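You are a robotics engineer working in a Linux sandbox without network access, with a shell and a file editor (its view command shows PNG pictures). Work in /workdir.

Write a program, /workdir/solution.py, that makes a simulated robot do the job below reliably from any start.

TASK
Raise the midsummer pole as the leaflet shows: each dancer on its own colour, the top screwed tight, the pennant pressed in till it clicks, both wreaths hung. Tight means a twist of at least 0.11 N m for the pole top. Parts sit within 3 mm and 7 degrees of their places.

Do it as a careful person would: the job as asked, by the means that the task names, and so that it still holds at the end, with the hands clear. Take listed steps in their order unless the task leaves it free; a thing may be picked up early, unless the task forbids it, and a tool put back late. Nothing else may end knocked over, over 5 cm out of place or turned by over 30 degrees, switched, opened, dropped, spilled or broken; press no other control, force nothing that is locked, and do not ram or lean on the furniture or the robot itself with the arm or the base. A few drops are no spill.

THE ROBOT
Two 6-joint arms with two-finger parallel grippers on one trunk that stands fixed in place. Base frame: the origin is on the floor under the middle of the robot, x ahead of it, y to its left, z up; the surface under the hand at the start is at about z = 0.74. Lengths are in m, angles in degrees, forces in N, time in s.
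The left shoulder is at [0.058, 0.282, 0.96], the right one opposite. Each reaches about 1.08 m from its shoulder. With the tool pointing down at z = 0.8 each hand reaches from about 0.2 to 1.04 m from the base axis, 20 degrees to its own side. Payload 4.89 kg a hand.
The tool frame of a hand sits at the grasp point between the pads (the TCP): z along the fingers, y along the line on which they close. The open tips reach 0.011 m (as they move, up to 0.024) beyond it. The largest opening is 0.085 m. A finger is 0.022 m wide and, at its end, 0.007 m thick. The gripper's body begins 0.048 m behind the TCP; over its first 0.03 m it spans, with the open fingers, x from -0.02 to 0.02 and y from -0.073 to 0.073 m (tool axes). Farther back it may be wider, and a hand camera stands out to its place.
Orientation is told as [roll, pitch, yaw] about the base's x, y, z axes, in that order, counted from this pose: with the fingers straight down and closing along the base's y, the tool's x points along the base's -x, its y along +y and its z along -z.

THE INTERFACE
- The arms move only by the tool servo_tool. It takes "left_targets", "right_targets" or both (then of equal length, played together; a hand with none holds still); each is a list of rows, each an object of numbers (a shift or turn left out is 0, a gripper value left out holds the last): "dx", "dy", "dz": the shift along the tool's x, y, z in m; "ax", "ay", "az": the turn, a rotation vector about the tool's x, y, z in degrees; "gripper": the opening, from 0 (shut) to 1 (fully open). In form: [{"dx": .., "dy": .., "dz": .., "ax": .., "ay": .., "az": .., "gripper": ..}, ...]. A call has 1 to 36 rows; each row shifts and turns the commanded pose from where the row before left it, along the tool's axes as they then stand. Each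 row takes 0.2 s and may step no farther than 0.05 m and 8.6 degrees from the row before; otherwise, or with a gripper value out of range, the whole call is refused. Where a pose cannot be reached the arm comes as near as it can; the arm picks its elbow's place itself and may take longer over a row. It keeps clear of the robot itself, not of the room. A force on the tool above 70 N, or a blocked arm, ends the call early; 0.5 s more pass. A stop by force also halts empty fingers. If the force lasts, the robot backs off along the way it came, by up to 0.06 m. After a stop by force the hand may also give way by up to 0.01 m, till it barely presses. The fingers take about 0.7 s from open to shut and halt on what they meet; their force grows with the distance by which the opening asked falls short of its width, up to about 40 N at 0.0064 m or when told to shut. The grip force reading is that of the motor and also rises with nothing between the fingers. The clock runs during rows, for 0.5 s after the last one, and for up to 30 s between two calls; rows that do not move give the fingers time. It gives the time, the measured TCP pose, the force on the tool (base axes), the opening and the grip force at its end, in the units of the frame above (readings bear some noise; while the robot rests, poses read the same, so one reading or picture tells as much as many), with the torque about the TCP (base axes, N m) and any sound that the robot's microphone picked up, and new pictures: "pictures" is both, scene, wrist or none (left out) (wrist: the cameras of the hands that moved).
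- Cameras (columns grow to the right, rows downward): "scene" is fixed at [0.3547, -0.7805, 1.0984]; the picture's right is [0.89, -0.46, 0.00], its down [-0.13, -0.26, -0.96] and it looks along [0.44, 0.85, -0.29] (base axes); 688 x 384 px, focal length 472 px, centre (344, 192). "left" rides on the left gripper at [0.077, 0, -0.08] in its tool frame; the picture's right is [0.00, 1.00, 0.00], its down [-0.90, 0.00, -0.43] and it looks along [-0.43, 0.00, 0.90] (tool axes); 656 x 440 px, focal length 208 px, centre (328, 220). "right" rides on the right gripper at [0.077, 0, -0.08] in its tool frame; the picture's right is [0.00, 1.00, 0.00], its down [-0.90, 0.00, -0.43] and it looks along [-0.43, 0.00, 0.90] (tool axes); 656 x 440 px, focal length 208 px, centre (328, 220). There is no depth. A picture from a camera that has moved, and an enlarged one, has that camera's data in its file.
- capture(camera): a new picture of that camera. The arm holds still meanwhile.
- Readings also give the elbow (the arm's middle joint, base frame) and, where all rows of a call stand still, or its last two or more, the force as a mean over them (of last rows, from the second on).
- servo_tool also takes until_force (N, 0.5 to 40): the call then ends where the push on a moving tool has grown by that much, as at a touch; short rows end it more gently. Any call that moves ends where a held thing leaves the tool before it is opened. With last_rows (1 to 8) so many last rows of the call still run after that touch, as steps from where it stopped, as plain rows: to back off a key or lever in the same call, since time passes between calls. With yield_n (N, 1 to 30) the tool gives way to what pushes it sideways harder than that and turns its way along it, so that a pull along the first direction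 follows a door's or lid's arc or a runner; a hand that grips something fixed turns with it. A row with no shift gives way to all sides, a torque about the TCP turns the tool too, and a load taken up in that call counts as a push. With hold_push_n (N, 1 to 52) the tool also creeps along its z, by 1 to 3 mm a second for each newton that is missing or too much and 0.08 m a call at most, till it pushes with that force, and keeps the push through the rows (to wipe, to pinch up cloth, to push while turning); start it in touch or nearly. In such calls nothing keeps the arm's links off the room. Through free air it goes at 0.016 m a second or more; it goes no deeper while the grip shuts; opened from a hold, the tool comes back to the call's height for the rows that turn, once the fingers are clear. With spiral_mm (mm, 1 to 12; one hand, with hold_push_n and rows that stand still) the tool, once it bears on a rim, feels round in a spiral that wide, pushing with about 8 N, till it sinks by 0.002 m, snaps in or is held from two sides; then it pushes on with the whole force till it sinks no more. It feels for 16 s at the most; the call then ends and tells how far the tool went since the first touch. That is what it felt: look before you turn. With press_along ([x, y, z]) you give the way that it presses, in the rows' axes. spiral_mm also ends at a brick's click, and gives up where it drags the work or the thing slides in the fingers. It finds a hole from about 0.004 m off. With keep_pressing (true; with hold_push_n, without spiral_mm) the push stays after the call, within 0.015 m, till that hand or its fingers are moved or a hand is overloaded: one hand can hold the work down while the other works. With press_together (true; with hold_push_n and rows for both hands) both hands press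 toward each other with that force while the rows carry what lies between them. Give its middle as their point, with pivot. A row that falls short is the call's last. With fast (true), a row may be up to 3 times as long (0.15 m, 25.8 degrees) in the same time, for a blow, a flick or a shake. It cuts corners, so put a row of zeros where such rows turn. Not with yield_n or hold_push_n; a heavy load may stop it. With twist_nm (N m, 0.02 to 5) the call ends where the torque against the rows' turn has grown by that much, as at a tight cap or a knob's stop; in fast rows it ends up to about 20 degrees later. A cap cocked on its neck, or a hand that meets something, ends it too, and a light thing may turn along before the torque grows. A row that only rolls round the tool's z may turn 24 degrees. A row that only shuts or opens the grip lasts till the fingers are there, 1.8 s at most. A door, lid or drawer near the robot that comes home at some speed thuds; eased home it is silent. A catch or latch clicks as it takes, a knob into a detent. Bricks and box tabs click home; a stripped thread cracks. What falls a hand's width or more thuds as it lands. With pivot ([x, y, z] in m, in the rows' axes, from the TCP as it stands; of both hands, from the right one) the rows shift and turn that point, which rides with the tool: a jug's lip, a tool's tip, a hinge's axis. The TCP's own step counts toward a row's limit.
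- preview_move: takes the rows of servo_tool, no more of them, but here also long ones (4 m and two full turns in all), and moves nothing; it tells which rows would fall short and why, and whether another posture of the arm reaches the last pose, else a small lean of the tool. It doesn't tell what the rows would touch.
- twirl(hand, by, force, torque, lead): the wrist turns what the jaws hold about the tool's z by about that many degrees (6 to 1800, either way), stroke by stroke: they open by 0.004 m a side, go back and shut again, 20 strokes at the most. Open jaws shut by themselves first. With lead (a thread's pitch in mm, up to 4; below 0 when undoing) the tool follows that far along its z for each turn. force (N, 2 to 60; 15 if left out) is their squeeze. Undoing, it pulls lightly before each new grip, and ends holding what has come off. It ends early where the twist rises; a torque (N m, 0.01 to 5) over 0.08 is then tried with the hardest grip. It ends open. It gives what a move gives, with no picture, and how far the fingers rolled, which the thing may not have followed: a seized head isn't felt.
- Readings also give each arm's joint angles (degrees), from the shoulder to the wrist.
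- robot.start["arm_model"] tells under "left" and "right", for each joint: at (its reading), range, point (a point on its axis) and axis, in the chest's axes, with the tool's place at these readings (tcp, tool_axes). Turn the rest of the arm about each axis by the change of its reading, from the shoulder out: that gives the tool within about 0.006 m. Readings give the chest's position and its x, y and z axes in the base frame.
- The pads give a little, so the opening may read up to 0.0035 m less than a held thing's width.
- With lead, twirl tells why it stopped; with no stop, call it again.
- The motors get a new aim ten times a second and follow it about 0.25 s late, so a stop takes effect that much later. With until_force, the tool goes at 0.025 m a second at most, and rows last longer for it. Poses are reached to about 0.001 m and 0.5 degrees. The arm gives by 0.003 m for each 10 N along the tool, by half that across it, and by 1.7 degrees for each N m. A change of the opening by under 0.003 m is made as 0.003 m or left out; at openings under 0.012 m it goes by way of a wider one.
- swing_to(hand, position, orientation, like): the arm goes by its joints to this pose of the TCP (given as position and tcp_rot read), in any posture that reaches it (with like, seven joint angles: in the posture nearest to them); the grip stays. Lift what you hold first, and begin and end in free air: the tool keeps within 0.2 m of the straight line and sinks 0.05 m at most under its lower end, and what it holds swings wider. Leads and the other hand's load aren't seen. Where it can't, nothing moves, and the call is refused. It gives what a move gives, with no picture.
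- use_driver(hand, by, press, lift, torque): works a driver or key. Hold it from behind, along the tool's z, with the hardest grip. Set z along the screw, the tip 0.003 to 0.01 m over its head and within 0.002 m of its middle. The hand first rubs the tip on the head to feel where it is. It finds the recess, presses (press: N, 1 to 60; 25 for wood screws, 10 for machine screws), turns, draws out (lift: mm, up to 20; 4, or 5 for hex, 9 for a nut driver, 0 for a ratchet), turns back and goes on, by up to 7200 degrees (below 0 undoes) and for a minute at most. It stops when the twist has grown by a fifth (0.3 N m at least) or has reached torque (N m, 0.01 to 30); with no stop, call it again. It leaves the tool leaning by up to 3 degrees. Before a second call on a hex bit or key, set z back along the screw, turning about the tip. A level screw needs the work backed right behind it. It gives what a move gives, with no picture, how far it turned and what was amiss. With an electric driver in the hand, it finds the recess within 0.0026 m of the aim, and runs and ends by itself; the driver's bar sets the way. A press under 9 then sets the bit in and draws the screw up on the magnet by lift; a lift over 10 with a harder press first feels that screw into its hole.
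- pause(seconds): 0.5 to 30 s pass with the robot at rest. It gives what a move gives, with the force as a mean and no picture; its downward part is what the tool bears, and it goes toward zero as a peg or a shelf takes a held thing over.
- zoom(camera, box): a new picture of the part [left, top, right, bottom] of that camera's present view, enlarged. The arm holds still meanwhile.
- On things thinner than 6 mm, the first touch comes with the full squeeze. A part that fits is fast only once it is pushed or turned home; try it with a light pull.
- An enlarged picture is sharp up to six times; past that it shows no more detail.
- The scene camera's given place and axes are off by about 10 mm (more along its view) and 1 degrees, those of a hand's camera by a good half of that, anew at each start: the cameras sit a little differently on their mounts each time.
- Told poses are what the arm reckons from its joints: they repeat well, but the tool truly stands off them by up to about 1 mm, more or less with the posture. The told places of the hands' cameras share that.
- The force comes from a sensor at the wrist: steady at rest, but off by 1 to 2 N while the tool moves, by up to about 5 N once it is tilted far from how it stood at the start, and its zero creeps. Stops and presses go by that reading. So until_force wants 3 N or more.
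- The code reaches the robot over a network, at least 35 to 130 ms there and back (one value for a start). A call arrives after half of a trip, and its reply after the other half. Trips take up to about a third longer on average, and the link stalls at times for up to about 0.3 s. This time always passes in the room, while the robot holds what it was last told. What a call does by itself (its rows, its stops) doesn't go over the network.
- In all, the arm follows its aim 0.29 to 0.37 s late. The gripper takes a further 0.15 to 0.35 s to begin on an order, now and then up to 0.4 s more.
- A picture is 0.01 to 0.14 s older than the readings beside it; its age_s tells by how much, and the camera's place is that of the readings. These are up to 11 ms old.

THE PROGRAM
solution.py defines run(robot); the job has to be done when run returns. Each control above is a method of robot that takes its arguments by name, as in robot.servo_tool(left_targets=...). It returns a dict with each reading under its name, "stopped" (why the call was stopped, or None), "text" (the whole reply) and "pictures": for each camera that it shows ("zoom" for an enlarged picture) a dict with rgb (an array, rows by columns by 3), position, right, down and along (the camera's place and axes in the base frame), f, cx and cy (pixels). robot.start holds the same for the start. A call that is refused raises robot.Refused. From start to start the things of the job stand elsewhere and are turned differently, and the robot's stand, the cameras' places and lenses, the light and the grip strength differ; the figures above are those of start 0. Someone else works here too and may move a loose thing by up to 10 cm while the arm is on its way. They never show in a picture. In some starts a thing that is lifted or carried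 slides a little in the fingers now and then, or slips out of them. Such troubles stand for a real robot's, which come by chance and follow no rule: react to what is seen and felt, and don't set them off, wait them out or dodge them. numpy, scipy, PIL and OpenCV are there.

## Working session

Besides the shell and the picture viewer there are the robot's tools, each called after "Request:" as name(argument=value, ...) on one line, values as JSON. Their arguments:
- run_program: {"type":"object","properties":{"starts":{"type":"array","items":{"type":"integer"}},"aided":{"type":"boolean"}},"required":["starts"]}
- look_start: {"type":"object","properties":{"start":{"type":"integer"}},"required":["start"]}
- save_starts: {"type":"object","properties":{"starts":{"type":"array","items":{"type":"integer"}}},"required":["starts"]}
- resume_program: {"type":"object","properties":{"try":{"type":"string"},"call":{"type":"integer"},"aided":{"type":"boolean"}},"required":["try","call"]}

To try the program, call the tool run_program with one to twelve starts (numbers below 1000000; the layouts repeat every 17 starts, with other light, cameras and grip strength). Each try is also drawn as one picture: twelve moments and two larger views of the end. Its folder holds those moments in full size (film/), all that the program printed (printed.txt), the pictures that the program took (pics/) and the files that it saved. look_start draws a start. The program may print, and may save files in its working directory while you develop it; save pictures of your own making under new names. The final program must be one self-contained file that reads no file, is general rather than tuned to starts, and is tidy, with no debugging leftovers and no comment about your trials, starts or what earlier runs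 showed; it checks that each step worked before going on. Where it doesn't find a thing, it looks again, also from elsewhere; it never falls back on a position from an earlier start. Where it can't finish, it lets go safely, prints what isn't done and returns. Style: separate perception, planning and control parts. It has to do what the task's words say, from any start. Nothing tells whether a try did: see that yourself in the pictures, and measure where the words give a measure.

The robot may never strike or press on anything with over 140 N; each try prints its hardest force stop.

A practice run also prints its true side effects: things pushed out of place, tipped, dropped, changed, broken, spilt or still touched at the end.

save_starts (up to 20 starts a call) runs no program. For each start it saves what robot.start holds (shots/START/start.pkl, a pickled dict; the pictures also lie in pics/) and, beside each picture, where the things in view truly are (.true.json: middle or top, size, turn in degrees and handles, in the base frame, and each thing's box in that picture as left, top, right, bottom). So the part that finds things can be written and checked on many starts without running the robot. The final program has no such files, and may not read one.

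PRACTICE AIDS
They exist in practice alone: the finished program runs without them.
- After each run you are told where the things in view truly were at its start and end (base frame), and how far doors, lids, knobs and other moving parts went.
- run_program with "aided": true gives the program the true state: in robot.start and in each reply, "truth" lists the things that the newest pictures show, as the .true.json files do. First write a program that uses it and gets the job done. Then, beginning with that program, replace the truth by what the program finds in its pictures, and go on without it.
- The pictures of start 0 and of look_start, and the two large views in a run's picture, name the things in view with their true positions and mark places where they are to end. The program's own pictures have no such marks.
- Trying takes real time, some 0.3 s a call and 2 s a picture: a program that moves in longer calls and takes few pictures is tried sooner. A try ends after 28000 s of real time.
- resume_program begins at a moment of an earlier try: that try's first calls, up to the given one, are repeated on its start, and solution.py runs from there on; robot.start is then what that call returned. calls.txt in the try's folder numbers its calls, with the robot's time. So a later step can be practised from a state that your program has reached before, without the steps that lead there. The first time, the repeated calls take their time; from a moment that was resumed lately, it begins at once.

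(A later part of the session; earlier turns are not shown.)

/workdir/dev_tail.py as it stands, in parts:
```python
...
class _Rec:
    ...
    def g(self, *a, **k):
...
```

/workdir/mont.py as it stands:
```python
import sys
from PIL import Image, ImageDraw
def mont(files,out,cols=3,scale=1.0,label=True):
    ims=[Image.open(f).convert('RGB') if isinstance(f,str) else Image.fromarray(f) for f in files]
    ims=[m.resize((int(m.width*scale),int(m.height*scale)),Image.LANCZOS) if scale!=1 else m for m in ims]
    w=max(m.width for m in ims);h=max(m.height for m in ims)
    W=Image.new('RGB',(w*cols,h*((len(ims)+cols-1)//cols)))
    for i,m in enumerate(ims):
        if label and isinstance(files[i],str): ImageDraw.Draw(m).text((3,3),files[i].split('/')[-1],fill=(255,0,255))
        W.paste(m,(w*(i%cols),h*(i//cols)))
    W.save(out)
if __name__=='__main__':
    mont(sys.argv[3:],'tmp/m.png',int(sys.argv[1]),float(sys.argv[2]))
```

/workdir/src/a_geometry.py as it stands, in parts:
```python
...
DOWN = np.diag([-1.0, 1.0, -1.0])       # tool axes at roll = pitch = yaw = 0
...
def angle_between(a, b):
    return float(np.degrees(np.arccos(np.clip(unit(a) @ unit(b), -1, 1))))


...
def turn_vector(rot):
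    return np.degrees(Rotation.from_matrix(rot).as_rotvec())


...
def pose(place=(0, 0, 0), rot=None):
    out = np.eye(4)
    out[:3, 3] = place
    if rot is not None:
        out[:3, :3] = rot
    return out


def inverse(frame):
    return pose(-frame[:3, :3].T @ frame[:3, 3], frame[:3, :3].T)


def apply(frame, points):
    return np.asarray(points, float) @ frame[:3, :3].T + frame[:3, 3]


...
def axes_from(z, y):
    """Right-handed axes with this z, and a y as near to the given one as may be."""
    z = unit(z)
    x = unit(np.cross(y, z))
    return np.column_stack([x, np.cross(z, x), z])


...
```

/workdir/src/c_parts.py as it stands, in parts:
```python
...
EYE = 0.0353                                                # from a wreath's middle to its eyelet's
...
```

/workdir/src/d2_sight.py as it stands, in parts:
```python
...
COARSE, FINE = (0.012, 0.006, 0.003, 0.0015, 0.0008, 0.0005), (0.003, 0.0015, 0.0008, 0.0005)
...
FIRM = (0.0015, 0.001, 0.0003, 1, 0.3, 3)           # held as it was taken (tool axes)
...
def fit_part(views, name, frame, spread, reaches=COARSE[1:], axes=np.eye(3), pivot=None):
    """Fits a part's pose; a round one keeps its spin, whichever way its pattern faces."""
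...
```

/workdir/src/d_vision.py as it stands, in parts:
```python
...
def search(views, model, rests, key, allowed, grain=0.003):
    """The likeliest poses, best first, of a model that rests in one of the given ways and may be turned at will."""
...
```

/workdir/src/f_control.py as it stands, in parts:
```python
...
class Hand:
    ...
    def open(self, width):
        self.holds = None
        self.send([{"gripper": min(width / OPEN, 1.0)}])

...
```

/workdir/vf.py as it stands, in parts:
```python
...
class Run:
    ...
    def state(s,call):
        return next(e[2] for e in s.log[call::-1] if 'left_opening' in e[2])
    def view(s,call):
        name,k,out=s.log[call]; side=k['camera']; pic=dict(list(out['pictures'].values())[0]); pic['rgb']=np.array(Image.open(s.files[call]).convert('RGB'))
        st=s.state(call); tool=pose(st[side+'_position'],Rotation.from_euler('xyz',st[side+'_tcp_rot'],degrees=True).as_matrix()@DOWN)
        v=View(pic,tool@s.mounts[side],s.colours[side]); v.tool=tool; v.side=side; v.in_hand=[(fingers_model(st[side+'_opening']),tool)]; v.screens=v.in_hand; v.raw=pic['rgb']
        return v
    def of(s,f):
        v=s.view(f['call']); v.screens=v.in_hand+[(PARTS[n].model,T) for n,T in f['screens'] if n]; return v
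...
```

View /workdir/tmp/m.png

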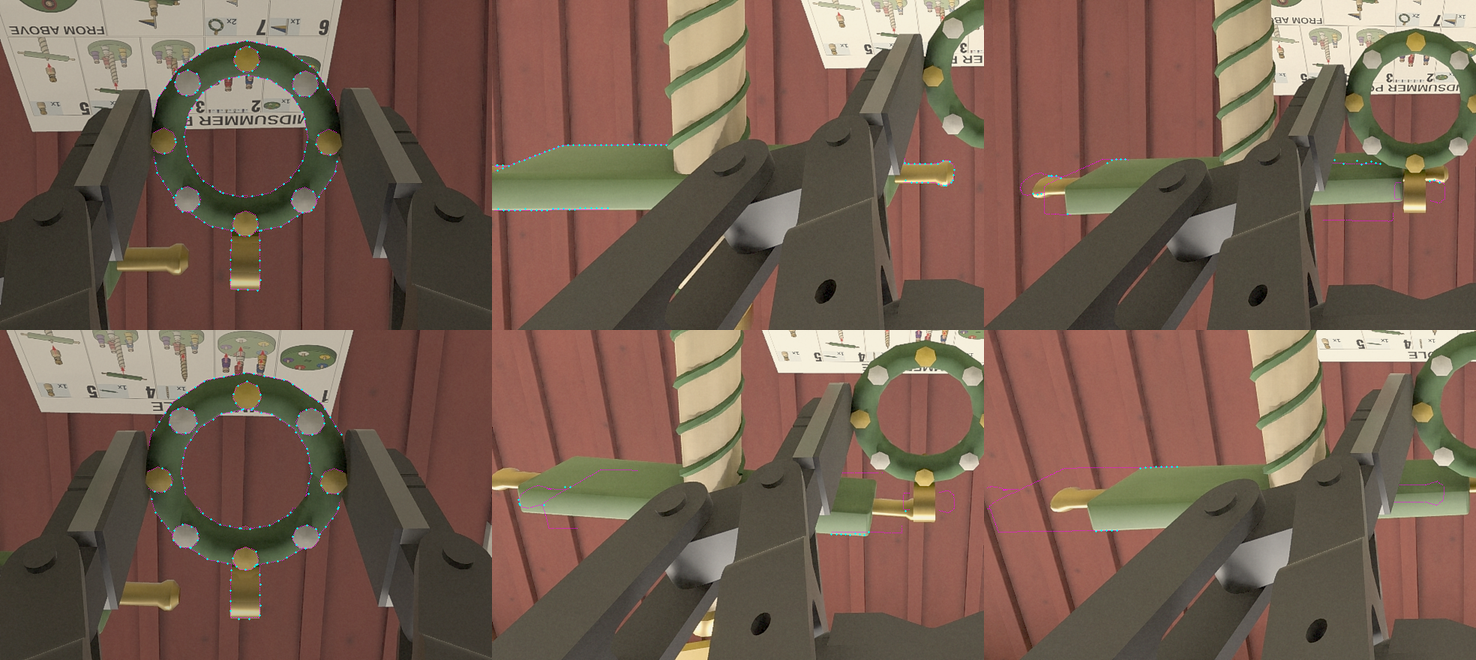

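```bash
cd /workdir && export OMP_NUM_THREADS=1 OPENBLAS_NUM_THREADS=1 && cat > t23.py <<'E'
from vf import *
def tool_of(st,side): return pose(st[side+'_position'],Rotation.from_euler('xyz',st[side+'_tcp_rot'],degrees=True).as_matrix()@DOWN)
for d in sorted(glob.glob('runs/01[78]_start*')):
    try: R=Run(d.split('/')[1])
    except Exception: continue
    for f in R.fits:
        if 'wreath' in f['name'] and f['spread']==FIRM:
            t=[g for g in R.fits if g['call']==f['call']+1 and g['name']=='crossbar']
            if not t: continue
            side=R.log[f['call']][1]['camera']; T=tool_of(R.state(f['call']),side); held=inverse(T)@f['out']
            c=next((i for i in range(f['call'],f['call']+12) if R.log[i][1].get('until_force')==4),None)
            if c is None: continue
            A,B=tool_of(R.state(c-1),side),tool_of(R.state(c),side); bar=t[0]['out']
            eye=lambda T: apply(T@held,EYE*Z)
            sg=np.sign(apply(inverse(bar),eye(A))[0]); pin=apply(bar,(sg*.0824,0,.006))
            ax=axes_from(bar[:3,2],bar[:3,0]*np.sign(bar[1,0]))
            oa,ob=(eye(A)-pin)@ax*1e3,(eye(B)-pin)@ax*1e3
            # refit with free height
            v=R.of(t[0]); v.gloom=.6; g=fit_part([v],'crossbar',bar,(.003,.003,.003,1,1,2),FINE); p2=apply(g.frame,(sg*.0824,0,.006))
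            print(d[5:],c,side[0],f['name'][0],'lean %.0f'%angle_between(A[:3,2],-Z),'stop' if R.state(c)['stopped'] else 'FREE',oa[[0,2]],ob,'sup %.2f'%t[0]['sup'],'free: sup %.2f'%g.support,(p2-pin)@ax*1e3,'barz %.1f'%(bar[2,3]*1e3))
E
python t23.py
```

```text
017_start0 536 l l lean 86 FREE [-0.26 -0.89] [ 0.08 -9.99 -0.91] sup 0.65 free: sup 0.65 [ 0.72 -0.42  0.66] barz 912.5
017_start0 562 l r lean 86 FREE [ 0.34 -0.59] [-0.23  9.72 -0.41] sup 0.82 free: sup 0.84 [-0.48  0.11 -0.54] barz 912.5
017_start4 428 l l lean 86 FREE [ 0.01 -0.59] [ -0.44 -10.05  -1.69] sup 0.86 free: sup 0.81 [ 0.73 -0.18  0.45] barz 912.3
017_start4 454 r r lean 76 FREE [ 0.01 -0.69] [-0.51 10.11 -0.41] sup 0.93 free: sup 0.96 [-0.5  -0.06 -0.36] barz 912.3
017_start6 395 l l lean 76 FREE [-0.04 -0.53] [-0.1  -8.51 -0.81] sup 0.85 free: sup 0.85 [ 0.99 -0.21  0.76] barz 912.2
017_start6 421 l r lean 86 FREE [-0.19  0.08] [-0.12  9.52 -0.37] sup 0.87 free: sup 0.88 [-0.07 -0.02 -0.1 ] barz 912.2
018_start19 506 l l lean 86 FREE [ 0.2  -0.41] [-0.6  -9.99 -1.34] sup 0.88 free: sup 0.88 [ 0.28 -0.02  0.36] barz 912.3
018_start19 529 l r lean 77 FREE [-0.31 -0.8 ] [-0.73  9.4  -0.04] sup 0.94 free: sup 0.93 [0.77 0.11 0.61] barz 912.3
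018_start24 509 l l lean 86 FREE [-0.18 -1.59] [ 0.03 -9.34 -1.24] sup 0.76 free: sup 0.75 [ 1.05 -0.66  1.12] barz 912.1
018_start24 534 l r lean 76 stop [ 0.15 -0.71] [ 0.56 -1.14  0.53] sup 0.87 free: sup 0.90 [1.29 0.25 1.07] barz 912.2
018_start24 544 l r lean 76 stop [-0.05 -0.95] [-0.24 -0.92  1.39] sup 0.89 free: sup 0.91 [0.17 0.14 0.15] barz 912.2
018_start24 552 l r lean 76 stop [ 1.11 -1.18] [ 0.64 -1.12 -0.4 ] sup 0.84 free: sup 0.88 [0.1  0.05 0.09] barz 912.2
018_start24 562 l r lean 76 FREE [-1.36 -0.12] [-1.68  9.73  0.03] sup 0.55 free: sup 0.60 [-0.81  0.01  0.25] barz 912.2
018_start27 477 l l lean 86 FREE [ 0.49 -0.42] [  0.16 -10.14  -0.23] sup 0.66 free: sup 0.77 [-0.    0.77 -0.29] barz 911.7
018_start27 515 l r lean 76 FREE [-0.18 -0.82] [-0.24 10.02 -0.5 ] sup 0.82 free: sup 0.93 [-0.44 -0.05 -0.35] barz 911.7
018_start29 510 l l lean 86 FREE [-0.16 -1.19] [-0.07 -9.4  -1.13] sup 0.83 free: sup 0.82 [ 0.33 -0.05  0.31] barz 912.5
018_start29 536 r r lean 86 FREE [ 0.01 -0.68] [ 0.2  10.33 -1.02] sup 0.86 free: sup 0.93 [-0.11  0.12 -0.13] barz 912.5
018_start31 473 l l lean 67 stop [-0.61  0.02] [-1.55 -0.11  1.37] sup 0.80 free: sup 0.91 [ 0.95 -0.23  0.59] barz 912.8
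018_start31 485 l l lean 67 stop [-0.22 -1.1 ] [-0.49  1.25  0.98] sup 0.92 free: sup 0.99 [ 1.09 -0.53  0.72] barz 912.8
018_start31 492 l l lean 67 stop [-0.73 -0.45] [-0.93  1.01  0.72] sup 0.87 free: sup 0.87 [ 0.78 -0.19  0.44] barz 912.8
018_start31 499 l l lean 67 stop [ 0.94 -1.28] [0.7  1.61 0.18] sup 0.83 free: sup 0.99 [ 0.85 -0.26  0.52] barz 912.8
018_start31 510 l l lean 67 FREE [-0.58 -1.22] [-0.99 -9.9  -1.37] sup 0.85 free: sup 0.98 [ 1.28 -0.26  0.78] barz 912.8
018_start31 517 l l lean 67 stop [0.13 0.07] [ 0.1  -0.45  0.94] sup 0.86 free: sup 0.96 [1.29 0.32 0.7 ] barz 912.8
018_start31 569 l l lean 76 stop [ 0.17 -0.81] [-0.56  2.71  0.75] sup 0.83 free: sup 0.87 [ 0.2  -0.05  0.17] barz 912.3
018_start31 576 l l lean 76 stop [ 0.11 -0.89] [-0.6   2.34  0.59] sup 0.92 free: sup 0.91 [ 0.28 -0.06  0.2 ] barz 912.3
018_start31 586 l l lean 76 FREE [-1.24 -0.49] [-1.02 -9.31 -1.42] sup 0.92 free: sup 0.93 [ 0.38 -0.07  0.31] barz 912.4
018_start31 645 l l lean 86 stop [-0.24  0.46] [-1.03  0.72  1.74] sup 0.83 free: sup 0.83 [0.53 0.17 0.52] barz 912.4
018_start31 656 l l lean 86 stop [ 0.36 -1.17] [-0.2   2.06  0.49] sup 0.79 free: sup 0.81 [ 0.37 -0.02  0.36] barz 912.4
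018_start31 666 l l lean 86 stop [-1.38 -0.27] [-1.71  3.67  0.17] sup 0.71 free: sup 0.74 [ 0.5  -0.1   0.49] barz 912.4
018_start31 676 l l lean 86 stop [ 0.17 -1.29] [0.56 1.82 0.6 ] sup 0.84 free: sup 0.84 [ 0.14 -0.02  0.12] barz 912.4
018_start31 683 l l lean 86 stop [-0.2  -1.83] [-0.03  2.11 -0.98] sup 0.79 free: sup 0.81 [ 0.37 -0.01  0.35] barz 912.4
018_start31 690 l l lean 86 FREE [0.1 0.5] [-0.08 -9.32  0.34] sup 0.76 free: sup 0.79 [ 0.61 -0.14  0.58] barz 912.4
018_start31 727 l r lean 76 FREE [-0.07 -0.47] [ 0.57  9.27 -0.46] sup 0.84 free: sup 0.85 [1.01 0.63 0.77] barz 912.4
```

```bash
cd /workdir && export OMP_NUM_THREADS=1 OPENBLAS_NUM_THREADS=1 && cat > t24.py <<'E'
from vf import *
def tool_of(st,side): return pose(st[side+'_position'],Rotation.from_euler('xyz',st[side+'_tcp_rot'],degrees=True).as_matrix()@DOWN)
for d in sorted(glob.glob('runs/01[78]_start*')):
    try: R=Run(d.split('/')[1])
    except Exception: continue
    for f in R.fits:
        if 'wreath' in f['name'] and f['spread']==FIRM:
            t=[g for g in R.fits if g['call']==f['call']+1 and g['name']=='crossbar']
            if not t: continue
            side=R.log[f['call']][1]['camera']; T=tool_of(R.state(f['call']),side)
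            c=next((i for i in range(f['call'],f['call']+12) if R.log[i][1].get('until_force')==4),None)
            if c is None: continue
            w=R.view(f['call']); w.gloom=2; fr=f['out']
            for _ in range(3): g=fit_part([w],f['name'],fr,(.003,.003,.003,3,3,3),FINE,T[:3,:3]); fr=g.frame
            held=inverse(T)@fr; dw=(apply(fr,EYE*Z)-apply(f['out'],EYE*Z))*1e3; tl=turn_vector(fr[:3,:3]@f['out'][:3,:3].T)
            A,B=tool_of(R.state(c-1),side),tool_of(R.state(c),side); bar=t[0]['out']
            eye=lambda T: apply(T@held,EYE*Z)
            sg=np.sign(apply(inverse(bar),eye(A))[0]); pin=apply(bar,(sg*.0824,0,.006))
            v=R.of(t[0]); v.gloom=.6; b=bar
            for _ in range(3): h=fit_part([v],'crossbar',b,(.003,.003,.003,1,1,2),FINE); b=h.frame
            p2=apply(b,(sg*.0824,0,.006))
            print(d[5:],c,side[0],f['name'][0],'lean %.0f'%angle_between(A[:3,2],-Z),'stop' if R.state(c)['stopped'] else 'FREE','old',((apply(A@inverse(T)@f['out'],EYE*Z)-pin)*1e3)[[0,2]],'new',((eye(A)-p2)*1e3)[[0,2]],'eye',dw[[0,2]],'tilt %.1f'%tl[1],'%.2f'%g.support,'pin',((p2-pin)*1e3)[[0,2]],'%.2f'%h.support)
E
python t24.py
```

```text
017_start0 536 l l lean 86 FREE old [-0.41 -0.86] new [-2.27 -2.63] eye [0.21 0.3 ] tilt -0.5 0.99 pin [2.08 2.07] 0.71
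017_start0 562 l r lean 86 FREE old [ 0.45 -0.65] new [2.03 1.55] eye [-0.02 -0.01] tilt 0.0 0.96 pin [-1.59 -2.21] 0.91
017_start4 428 l l lean 86 FREE old [ 0.46 -0.54] new [-2.01 -2.46] eye [0.15 0.19] tilt -0.3 0.97 pin [2.62 2.12] 0.66
017_start4 454 r r lean 76 FREE old [-0.43 -0.7 ] new [0.62 0.12] eye [-0.04  0.01] tilt -0.1 0.97 pin [-1.09 -0.81] 0.94
017_start6 395 l l lean 76 FREE old [ 1.87 -0.47] new [-0.98 -2.65] eye [-0.05 -0.01] tilt -0.0 0.97 pin [2.81 2.17] 0.93
017_start6 421 l r lean 86 FREE old [-1.71  0.06] new [-1.91 -0.14] eye [-0.04 -0.07] tilt 0.1 0.97 pin [0.16 0.13] 0.89
018_start19 506 l l lean 86 FREE old [ 0.4  -0.32] new [-0.68 -1.54] eye [-0.06 -0.12] tilt 0.2 0.97 pin [1.02 1.1 ] 0.76
018_start19 529 l r lean 77 FREE old [-0.51 -0.88] new [-1.27 -1.43] eye [0.06 0.1 ] tilt -0.3 0.95 pin [0.82 0.65] 0.95
018_start24 509 l l lean 86 FREE old [-0.23 -1.57] new [-3.96 -5.4 ] eye [-0.36 -0.39] tilt 0.3 0.96 pin [3.37 3.45] 0.71
018_start24 534 l r lean 76 stop old [ 0.15 -0.82] new [-2.57 -3.04] eye [-0.19 -0.14] tilt 0.2 0.99 pin [2.52 2.08] 0.92
018_start24 544 l r lean 76 stop old [-0.02 -1.08] new [-0.26 -1.32] eye [-0.06 -0.07] tilt 0.2 0.99 pin [0.18 0.17] 0.91
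018_start24 552 l r lean 76 stop old [ 1.14 -1.31] new [ 0.98 -1.52] eye [-0.   -0.06] tilt 0.2 0.98 pin [0.16 0.15] 0.89
018_start24 562 l r lean 76 FREE old [-1.72 -0.21] new [-0.99 -0.57] eye [ 0.01 -0.05] tilt 0.2 0.99 pin [-0.72  0.32] 0.61
018_start27 477 l l lean 86 FREE old [ 1.1  -0.33] new [1.49 0.36] eye [0.04 0.07] tilt -0.1 0.97 pin [-0.35 -0.62] 0.81
018_start27 515 l r lean 76 FREE old [-0.69 -0.81] new [ 0.02 -0.28] eye [ 0.01 -0.  ] tilt 0.0 0.97 pin [-0.7  -0.53] 0.93
018_start29 510 l l lean 86 FREE old [ 0.19 -1.16] new [-0.83 -2.13] eye [0.09 0.11] tilt -0.1 0.97 pin [1.11 1.07] 0.74
018_start29 536 r r lean 86 FREE old [-0.26 -0.64] new [ 0.02 -0.39] eye [0.15 0.09] tilt -0.0 0.99 pin [-0.13 -0.16] 0.93
018_start31 473 l l lean 67 stop old [-0.48 -0.13] new [-2.72 -1.57] eye [-0.08 -0.03] tilt 0.1 1.00 pin [2.16 1.41] 0.96
018_start31 485 l l lean 67 stop old [-0.24 -1.28] new [-2.63 -2.81] eye [ 0.01 -0.01] tilt 0.1 0.99 pin [2.4  1.53] 0.95
018_start31 492 l l lean 67 stop old [-0.73 -0.61] new [-2.86 -1.91] eye [ 0.01 -0.  ] tilt 0.1 0.99 pin [2.13 1.3 ] 0.99
018_start31 499 l l lean 67 stop old [ 0.91 -1.4 ] new [-0.55 -2.32] eye [0.07 0.  ] tilt 0.2 0.99 pin [1.52 0.92] 0.98
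018_start31 510 l l lean 67 FREE old [-0.67 -1.4 ] new [-3.51 -3.15] eye [ 0.01 -0.  ] tilt 0.0 0.99 pin [2.85 1.75] 0.97
018_start31 517 l l lean 67 stop old [ 0.67 -0.15] new [-1.7 -1.5] eye [0.01 0.  ] tilt 0.0 0.99 pin [2.38 1.36] 0.92
018_start31 569 l l lean 76 stop old [ 0.4  -0.99] new [-0.04 -1.41] eye [-0.08 -0.08] tilt 0.2 0.99 pin [0.35 0.33] 0.84
018_start31 576 l l lean 76 stop old [ 0.3  -1.07] new [-0.4  -1.64] eye [ 0.01 -0.05] tilt 0.2 0.99 pin [0.71 0.52] 0.90
018_start31 586 l l lean 76 FREE old [-1.08 -0.68] new [-1.88 -1.3 ] eye [ 0.03 -0.04] tilt 0.2 0.99 pin [0.83 0.58] 0.89
018_start31 645 l l lean 86 stop old [-0.25  0.29] new [-3.41 -2.93] eye [-0.11 -0.21] tilt 0.4 1.00 pin [3.05 3.01] 0.80
018_start31 656 l l lean 86 stop old [ 0.32 -1.36] new [-0.8  -2.55] eye [-0.05 -0.13] tilt 0.3 1.00 pin [1.07 1.06] 0.84
018_start31 666 l l lean 86 stop old [-1.43 -0.49] new [-2.79 -1.88] eye [-0.02 -0.08] tilt 0.2 0.99 pin [1.33 1.31] 0.78
018_start31 676 l l lean 86 stop old [ 0.14 -1.47] new [-0.63 -2.17] eye [-0.02 -0.06] tilt 0.1 0.99 pin [0.75 0.64] 0.85
018_start31 683 l l lean 86 stop old [-0.24 -2.02] new [-1.36 -3.11] eye [-0.01 -0.04] tilt 0.1 0.99 pin [1.11 1.06] 0.82
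018_start31 690 l l lean 86 FREE old [0.11 0.32] new [-2.42 -2.12] eye [-0.01 -0.03] tilt 0.1 1.00 pin [2.53 2.41] 0.84
018_start31 727 l r lean 76 FREE old [-0.1  -0.41] new [-2.14 -1.92] eye [0.04 0.03] tilt -0.1 0.98 pin [2.08 1.54] 0.83
```

```bash
cd /workdir && for f in runs/01[78]_start*/trace.txt; do awk -v f=$f '/fit_in/{name=$4" "$5} /first touch/{print f, $1, name, $(NF-2),$(NF-1),$NF} /waggle/{print f,$1,name,"waggle"}' $f; done | cut -c6-120; echo; grep -c . tmp/pd1.txt; grep FAIL tmp/pd1.txt | awk '{print $1}' | sort | uniq -c; cat pd.py; cat pl.py
```

```text
017_start0/trace.txt 269 top carry(4.0 [0.0013, 0.001, 0.0]']
017_start0/trace.txt 278 top carry(4.0 [0.0012, 0.0012, 0.0001]']
017_start0/trace.txt 289 top carry(4.0 [0.0011, 0.001, 0.0001]']
017_start0/trace.txt 300 top carry(4.0 [0.001, -0.0013, 0.0]']
017_start0/trace.txt 311 top carry(4.0 [0.0014, 0.0018, 0.0]']
017_start0/trace.txt 322 top carry(4.0 [0.0012, -0.0016, 0.0001]']
017_start0/trace.txt 476 pennant carry(2.5 [0.0012, -0.0016, 0.0]']
017_start0/trace.txt 488 pennant carry(2.5 [0.0013, 0.0019, 0.0001]']
017_start0/trace.txt 499 pennant carry(2.5 [0.0012, 0.0012, 0.0001]']
017_start2/trace.txt 197 red dancer the measured one']
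018_start19/trace.txt 349 top carry(3.7 [0.0011, -0.0016, 0.0]']
018_start19/trace.txt 457 pennant carry(2.5 [0.0022, 0.0016, -0.0004]']
018_start24/trace.txt 78 yellow dancer the measured one']
018_start24/trace.txt 462 pennant carry(2.7 [0.0014, 0.0006, -0.0007]']
018_start27/trace.txt 221 purple dancer [0.0017, -0.0001, 0.0]']
018_start27/trace.txt 256 blue dancer [-0.0005, 0.0008, -0.0001]']
018_start29/trace.txt 97 blue dancer [0.0012, 0.0006, -0.0002]']
018_start29/trace.txt 459 pennant carry(2.5 [0.0006, -0.002, -0.0006]']
018_start31/trace.txt 79 purple dancer [0.0012, -0.0001, -0.0004]']
018_start31/trace.txt 176 yellow dancer [0.0015, 0.002, -0.0003]']
018_start31/trace.txt 341 top carry(4.0 the measured one']
018_start33/trace.txt 205 purple dancer [-0.0006, -0.0003, -0.0042]']
018_start33/trace.txt 489 pennant carry(2.7 [0.0014, -0.0018, -0.0006]']

96
     12 pennant
     14 pole
      5 red
# drop statistics with the plan-only harness: pd.py seed count
from pl import *
import copy
rng=np.random.default_rng(int(sys.argv[1]))
class Done(Exception): pass
class D(P):
    def fit_in(s,n,c):
        if n==s.target and not s.dropped:
            s.dropped=True; part=PARTS[n]; a,b=s.scene.frames[n][:3,3],c.goal[:3,3]; s.scene.forget(n)
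            taken=cKDTree(np.vstack([apply(f,m.cloud) for m,f in s.scene.others()]))
            for _ in range(200):
                p=a+(b-a)*rng.uniform(0,1)+rng.normal(0,.03,3); rs=part.fallen or part.laid
                f=pose((p[0],p[1],.74),turn(Z,rng.uniform(0,360)))@rs[rng.integers(len(rs))]
                if p[0]>.64 and taken.query(apply(f,part.model.cloud))[0].min()>.007 and norm(p[:2]-s.scene.frames['foot'][:2,3])>.08: break
            s.scene.frames[n]=part.squared(f); s.out=['at%.0f,%.0f'%tuple(p[:2]*1e3)]; s.hands[c.side].aim=parked(c.side); return
        P.fit_in(s,n,c)
        if n==s.target: raise Done
    def face_outward(s,*a): return True
names=sys.argv[3:] or ['pole','pennant','red dancer','top','crossbar','left wreath']
for i in range(int(sys.argv[2])):
    l=int(rng.integers(17)); d=D(truth(l)); d.target,d.dropped=names[i%len(names)].replace('_',' '),False
    try: d.go()
    except Done: pass
    print(d.target,l,*[o for o in d.out],flush=True)
# plan-only harness: real step logic and routes, perfect seeing and moving.  pl.py LAYOUT...
import sys,time,pickle,numpy as np
G=globals()
for _n in 'a_geometry b_mesh c_parts c2_table d_vision d2_sight e_plan f_control g_job'.split(): exec(compile(open(f'/workdir/src/{_n}.py').read(),_n,'exec'),G)
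def truth(s):
    F=pickle.load(open(f'/workdir/tmp/found{s}.pkl','rb')); out={}
    for k,v in F.items():
        if k=='wreath': out['left wreath'],out['right wreath']=sorted(v,key=lambda f:-f[1,3])
        else: out[{'bar':'crossbar','pen':'pennant'}.get(k,k+' dancer' if k in COLOURS else k)]=v[0]
    return {n:PARTS[n].squared(f) for n,f in out.items()}
class FH:
    def __init__(s,side): s.side=side; s.aim=parked(side); s.holds=None; s.held=None; s.opening=OPEN; s.way_out=None
    def follow(s,legs,pace=1): s.aim=legs[-1][-1]
    @property
    def tool(s): return s.aim
    @property
    def roll(s): return joints_for(s.side,s.aim)[5]
lean=lambda T: angle_between(T[:3,2],-Z)
class P(Job):
    def __init__(s,frames):
        s.scene=Scene(); s.scene.frames=frames; s.hands={h:FH(h) for h in SIDES}; s.site=None; s.out=[]; s.attempt=None
    def carry(s,name,c,way,hover,tag):
        h=s.hands[c.side]; g=c.grip; T=s.scene.frames[name]@g.tool
        s.travel(h,backed(T,stand_off(name,g))); h.opening=g.width; h.aim=shifted(T,lift_for(name)*Z); h.holds,h.held=name,inverse(g.tool); s.scene.forget(name)
        s.travel(h,shifted(c.goal@g.tool,-way*hover)); h.holds=None; h.opening+=.008; h.aim=backed(c.goal@g.tool,stand_off(name,g)); s.scene.frames[name]=PARTS[name].squared(c.goal)
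        if tag or c.cost>3.3 or lean(T)>25: s.out.append(f'{tag}{name.split()[0]}:{c.side[0]}{c.cost:.1f}w{g.width*1e3:.0f}({lean(T):.0f},{lean(c.goal@g.tool):.0f})')
    def set_aside(s,n,c): s.carry(n,c,-Z,.025,'^')
    def fit_in(s,n,c): s.carry(n,c,s.scene.seats(n)[1],hover_for(n),''); s.scene.fitted.append(n); s.scene.finished|={n}-{'top'}-set(DANCERS)
    def face_outward(s,n,side,lo,hi): s.out+=[f'turn{side[0]}{lo},{hi}']*(hi-lo<280); return True
    def slide_foot(s,c): s.scene.move_foot(c.goal); s.out.append('foot%.0f,%.0f,%.0f'%(*c.goal[:2,3]*1e3,heading(c.goal[:3,0])))
    def tighten(s):
        h=best_screwing(s.scene)
        if h is None: raise Mishap('no hold')
        s.out.append('hold%s%.1f'%(h.side[0],h.cost)); s.scene.finished.add('top')
    def go(s):
        try:
            for _ in range(40):
                if not s.left_to_do(): return True
                s.advance()
        except Mishap as e: s.out.append('FAIL '+str(e))
if __name__=='__main__':
    for l in map(int,sys.argv[1:]):
        t=time.time(); p=P(truth(l)); p.go(); print(l,*p.out,'t%.0f'%(time.time()-t),flush=True)
```

```bash
cd /workdir && cat > t25.py <<'E'
# offsets at all insertions, by part
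import re,glob,collections
for f in sorted(glob.glob('runs/01[78]_start*/trace.txt')):
    out=collections.OrderedDict(); name=None
    for l in open(f):
        m=re.search(r'fit_in (.*?) carry',l)
        if m: name=m.group(1); out.setdefault(name,0)
        if re.search(r'feel \[.*\] 4 0.002',l) and name and l.startswith(l[:12]+'    feel'): out[name]+=1
    print(f[5:17],{k:v for k,v in out.items() if v!=1})
E
python t25.py; grep -h "leant" runs/018*/trace.txt | cut -c1-200; grep -h "!!" runs/018*/trace.txt | cut -c12-110 | sed 's/^ *//; s/row [0-9]*//; s/\[[-0-9., ]*\]//' | sort | uniq -c | sort -rn | head -20
```

```text
017_start0/t {'top': 7, 'pennant': 4}
017_start2/t {}
017_start4/t {}
017_start6/t {}
018_start19/ {'top': 2, 'pennant': 2}
018_start24/ {'pennant': 2, 'right wreath': 4}
018_start25/ {}
018_start27/ {}
018_start28/ {'pennant': 0}
018_start29/ {'pennant': 2}
018_start31/ {'left wreath': 15}
018_start33/ {'pennant': 2}
      6 !! ['the right tool went since the first touch: ']
      5 !! ['the left tool went since the first touch: ']
      5 !! ['heard: snap']
      4 !! ['stopped in  (left hand): the torque grew by the amount asked; the commanded pose 
      3 !! ['stopped in  (right hand): the torque grew by the amount asked; the commanded pose
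      2 !! ['heard: thud']
      1 !! ['the right tool went since the first touch: ', 'stopped in row
      1 !! ['the left tool went since the first touch: ', 'stopped in row
      1 !! ['stopped in  (left hand): the held thing left the tool; the commanded pose is now 
      1 !! ['heard: thud', 'stopped in  (right hand): the held thing left the tool; the comman
```

```bash
cd /workdir && s(){ echo "== $1"; awk -v a=$2 -v b=$3 '$1>=a && $1<=b' runs/$1/trace.txt | grep -v "travel\|level foot\|grasp\|lift\|shut" | cut -c1-150; }; s 018_start27 214 228; s 018_start27 250 262; s 018_start29 90 103; s 018_start31 72 85; s 018_start31 170 182; s 018_start31 332 348; s 018_start19 340 365; s 018_start24 71 84; s 018_start33 198 211
```

```text
== 018_start27
 214  462.7     ~ hand purple dancer sup 0.90 sc 0.77 at [734.1 51.5 785.5] d [-0.1 0.0 0.2] [0.0 -0.1 -0.0]
 219  468.6     trim [730.6 48.9 807.5] ->  err[0.4 -0.5 0.1] 0.4
 220  470.2     feel [-0.1 0.0 -17.0] 4 0.002 -> 1 at[730.5 49.0 802.3] F[-0.2 0.0 -0.3] M[0.01 0.01 -0.03] w22.8
 221  488.2       !! ['the left tool went since the first touch: [0.0017, -0.0001, 0.0]']
 221  488.2     spiral [-4.1 1.7 -1000.0] ->  at[732.3 48.7 794.8] F[-1.7 4.1 7.5] M[0.04 0.06 -0.02] w22.8
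 226  493.8   ~ seat purple dancer sup 0.99 sc 0.96 at [736.9 51.5 761.6] d [0.0 -0.3 0.0] [-0.1 -0.0 0.0]
 226  493.8 turn_dancer purple dancer
 226  493.8   face_outward purple dancer left -160 160
 228  498.1       roll_by -0.1992 20 -> 0 roll -64 at[737.2 51.5 851.5] F[-0.9 0.1 -0.5] M[-0.01 -0.10 -0.02] w31.2
== 018_start27
 252  544.2     ~ hand blue dancer sup 0.83 sc 0.78 at [734.0 -48.8 785.9] d [-0.1 -0.1 0.2] [0.1 -0.0 -0.0]
 254  546.8     trim [730.9 -46.4 806.9] ->  err[-0.1 -0.0 0.3] 0.3
 255  548.5     feel [-0.0 0.0 -17.0] 4 0.002 -> 1 at[730.6 -46.2 802.4] F[-0.3 1.2 0.2] M[-0.18 0.00 -0.04] w22.4
 256  566.2       !! ['the left tool went since the first touch: [-0.0005, 0.0008, -0.0001]']
 256  566.2     spiral [-0.7 1.9 -1000.0] ->  at[729.9 -45.2 794.4] F[-2.5 -2.1 7.9] M[-0.30 0.10 -0.05] w22.4
 261  571.6   ~ seat blue dancer sup 0.99 sc 0.95 at [733.3 -48.1 761.5] d [-0.5 0.7 0.0] [-0.0 0.0 0.0]
 261  571.6 turn_dancer blue dancer
 261  571.6   face_outward blue dancer left -160 160
== 018_start29
  90  259.5     ~ hand blue dancer sup 0.95 sc 0.80 at [703.9 -59.9 786.0] d [0.1 -0.0 -0.1] [-0.0 -0.0 0.0]
  95  265.6     trim [703.8 -59.8 807.3] ->  err[0.4 0.3 1.0] 0.4
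  96  267.2     feel [0.0 0.0 -17.0] 4 0.002 -> 1 at[703.7 -59.6 802.3] F[-0.6 -0.2 -0.6] M[0.04 -0.09 0.02] w22.3
  97  284.9       !! ['the right tool went since the first touch: [0.0012, 0.0006, -0.0002]']
  97  284.9     spiral [1.6 0.6 -1000.0] ->  at[705.2 -59.0 794.3] F[-4.4 1.8 8.1] M[0.14 -0.02 0.04] w22.3
 102  290.6   ~ seat blue dancer sup 0.99 sc 0.95 at [704.7 -59.4 762.4] d [0.2 0.0 0.0] [0.1 0.3 0.0]
 102  290.6 turn_dancer blue dancer
 102  290.6   face_outward blue dancer right -160 160
== 018_start31
  72  220.4     ~ hand purple dancer sup 0.95 sc 0.80 at [796.9 -101.2 787.2] d [0.2 -0.1 -0.2] [0.1 0.0 -0.0]
  77  226.3     trim [797.2 -100.2 807.6] ->  err[0.2 0.6 -0.5] 0.3
  78  227.9     feel [0.0 0.0 -17.0] 4 0.002 -> 1 at[797.5 -99.6 802.6] F[-0.9 -0.8 -0.6] M[0.12 -0.12 -0.01] w22.8
  79  245.8       !! ['the right tool went since the first touch: [0.0012, -0.0001, -0.0004]']
  79  245.8     spiral [1.0 0.2 -1000.0] ->  at[798.9 -99.9 793.9] F[-2.6 2.2 6.8] M[0.14 -0.07 0.00] w22.4
  84  251.6   ~ seat purple dancer sup 0.98 sc 0.95 at [798.8 -99.9 762.6] d [0.2 -0.3 0.0] [-0.0 0.2 0.0]
  84  251.6 turn_dancer purple dancer
  84  251.6   face_outward purple dancer right -160 160
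== 018_start31
 174  418.4     trim [743.0 -17.3 807.2] ->  err[0.2 -0.0 0.3] 0.2
 175  420.0     feel [0.0 -0.1 -17.0] 4 0.002 -> 1 at[742.9 -17.0 802.1] F[0.2 0.9 0.3] M[-0.07 0.04 0.00] w23.1
 176  437.9       !! ['the left tool went since the first touch: [0.0015, 0.002, -0.0003]']
 176  437.9     spiral [1.7 -4.9 -1000.0] ->  at[744.4 -15.2 793.9] F[-4.5 -0.8 9.3] M[-0.01 0.10 -0.02] w23.1
 181  443.4   ~ seat yellow dancer sup 0.97 sc 0.95 at [744.6 -15.2 762.6] d [-0.2 0.4 0.0] [0.2 0.2 0.0]
 181  443.4 turn_dancer yellow dancer
 181  443.4   face_outward yellow dancer left -160 160
== 018_start31
 333  719.6     ~ hand top sup 0.87 sc 0.50 at [785.2 -47.1 951.6] d [0.0 -0.1 -0.0] [0.0 -0.0 -0.1]
 334  719.6     ~ keyed pole sup 0.73 sc nan at [785.6 -46.5 745.3] d [-0.2 0.1 -0.0] [-0.1 -0.0 -0.0]
 339  726.6     trim [775.5 -45.9 954.7] ->  err[0.1 -0.0 -0.0] 0.3
 340  728.2     feel [0.1 -0.0 -15.3] 4 0.002 -> 1 at[775.3 -46.1 950.1] F[-1.6 -1.0 4.8] M[-0.09 0.62 0.16] w24.1
 341  739.2       !! ['the right tool went since the first touch: [-0.0014, 0.0032, -0.0079]', 'stopped in row 2 (right hand): it sank and bears again
 341  739.2     spiral [3.5 -0.1 -1000.0] ->  at[773.6 -42.9 942.1] F[-1.6 -1.1 5.2] M[-0.07 0.64 0.18] w24.1
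 344  743.3   ~ seat top sup 0.85 sc 0.50 at [786.8 -44.9 928.5] d [1.8 1.6 -0.0] [-0.1 0.1 -0.0]
 344  743.3 tighten
== 018_start19
 342  705.6     ~ hand top sup 0.83 sc 0.53 at [740.0 -29.7 950.1] d [-0.0 -0.1 0.1] [0.0 0.1 -0.1]
 343  705.6     ~ keyed pole sup 0.79 sc 0.75 at [740.1 -30.3 744.9] d [-0.3 0.2 -0.0] [0.2 -0.1 0.0]
 347  711.6     trim [723.0 -30.3 954.6] ->  err[-0.5 1.0 0.5] 0.2
 348  713.2     feel [0.1 0.0 -15.3] 4 0.002 -> 1 at[722.6 -29.3 951.4] F[-0.7 3.6 1.4] M[-0.14 0.07 -0.42] w24.0
 349  730.5       !! ['the left tool went since the first touch: [0.0011, -0.0016, 0.0]']
 349  730.5     spiral [4.6 0.5 -1000.0] ->  at[723.7 -31.0 951.3] F[-0.6 4.0 7.4] M[-0.17 -0.13 -0.41] w24.0
 353  735.7     ~ hand top sup 0.83 sc 0.53 at [739.7 -29.5 950.4] d [-0.1 0.2 0.0] [-0.0 0.1 0.2]
 354  735.7     ~ keyed pole sup 0.91 sc 0.75 at [740.3 -30.2 744.9] d [0.2 0.1 -0.0] [0.0 -0.0 0.0]
 358  741.7     trim [723.1 -30.4 954.5] ->  err[-0.2 0.6 -0.3] 0.5
 359  744.0     feel [0.1 0.0 -15.3] 4 0.002 -> 1 at[722.7 -29.4 943.6] F[-0.5 3.4 2.4] M[-0.11 0.07 -0.37] w24.0
 362  747.9   ~ seat top sup 0.90 sc 0.59 at [738.4 -30.7 928.1] d [-1.0 -0.3 0.0] [0.0 0.4 0.0]
 362  747.9 tighten
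== 018_start24
  71  219.5     ~ hand yellow dancer sup 0.85 sc 0.79 at [697.7 1.0 786.1] d [0.2 0.0 -0.1] [-0.0 0.1 -0.0]
  76  225.2     trim [696.9 1.7 807.3] ->  err[0.7 -0.0 0.0] 0.1
  77  226.5     feel [0.0 -0.1 -17.0] 4 0.002 -> 1 at[698.0 1.4 804.6] F[-0.1 0.4 0.3] M[-0.02 0.00 0.01] w22.4
  78  230.6       !! ['the left tool went since the first touch: [-0.0028, -0.0008, -0.0099]', 'stopped in row 2 (left hand): it sank and bears again,
  78  230.6     spiral [2.6 -7.4 -1000.0] ->  at[695.0 0.7 794.7] F[0.6 0.7 1.4] M[-0.02 0.08 0.01] w22.4
  82  234.5   ~ seat yellow dancer sup 0.93 sc 0.94 at [695.7 0.2 762.0] d [-0.6 -0.2 0.0] [0.4 0.4 -0.0]
  82  234.5 turn_dancer yellow dancer
  82  234.5   face_outward yellow dancer left -160 160
  84  238.2       roll_by -0.05238 20 -> 0 roll 12 at[696.4 -0.2 852.3] F[0.2 0.1 0.0] M[0.00 0.03 -0.01] w31.2
== 018_start33
 198  434.7     ~ hand purple dancer sup 0.92 sc 0.78 at [754.9 -109.6 786.3] d [0.2 -0.0 -0.3] [0.1 -0.0 -0.0]
 203  440.3     trim [750.6 -110.0 807.6] ->  err[0.6 0.3 -0.3] 0.5
 204  441.8     feel [0.0 0.0 -17.0] 4 0.002 -> 1 at[750.9 -109.8 802.5] F[-1.5 1.0 0.6] M[-0.11 -0.16 0.00] w23.8
 205  459.7       !! ['the left tool went since the first touch: [-0.0006, -0.0003, -0.0042]']
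 205  459.7     spiral [2.2 2.0 -1000.0] ->  at[750.7 -110.5 790.1] F[-2.3 -1.1 8.7] M[-0.16 0.00 -0.02] w22.7
 210  465.1   ~ seat purple dancer sup 0.95 sc 0.96 at [754.2 -110.2 762.5] d [-0.7 0.1 0.0] [-0.1 0.2 0.0]
 210  465.1 turn_dancer purple dancer
 210  465.1   face_outward purple dancer left -160 160
```

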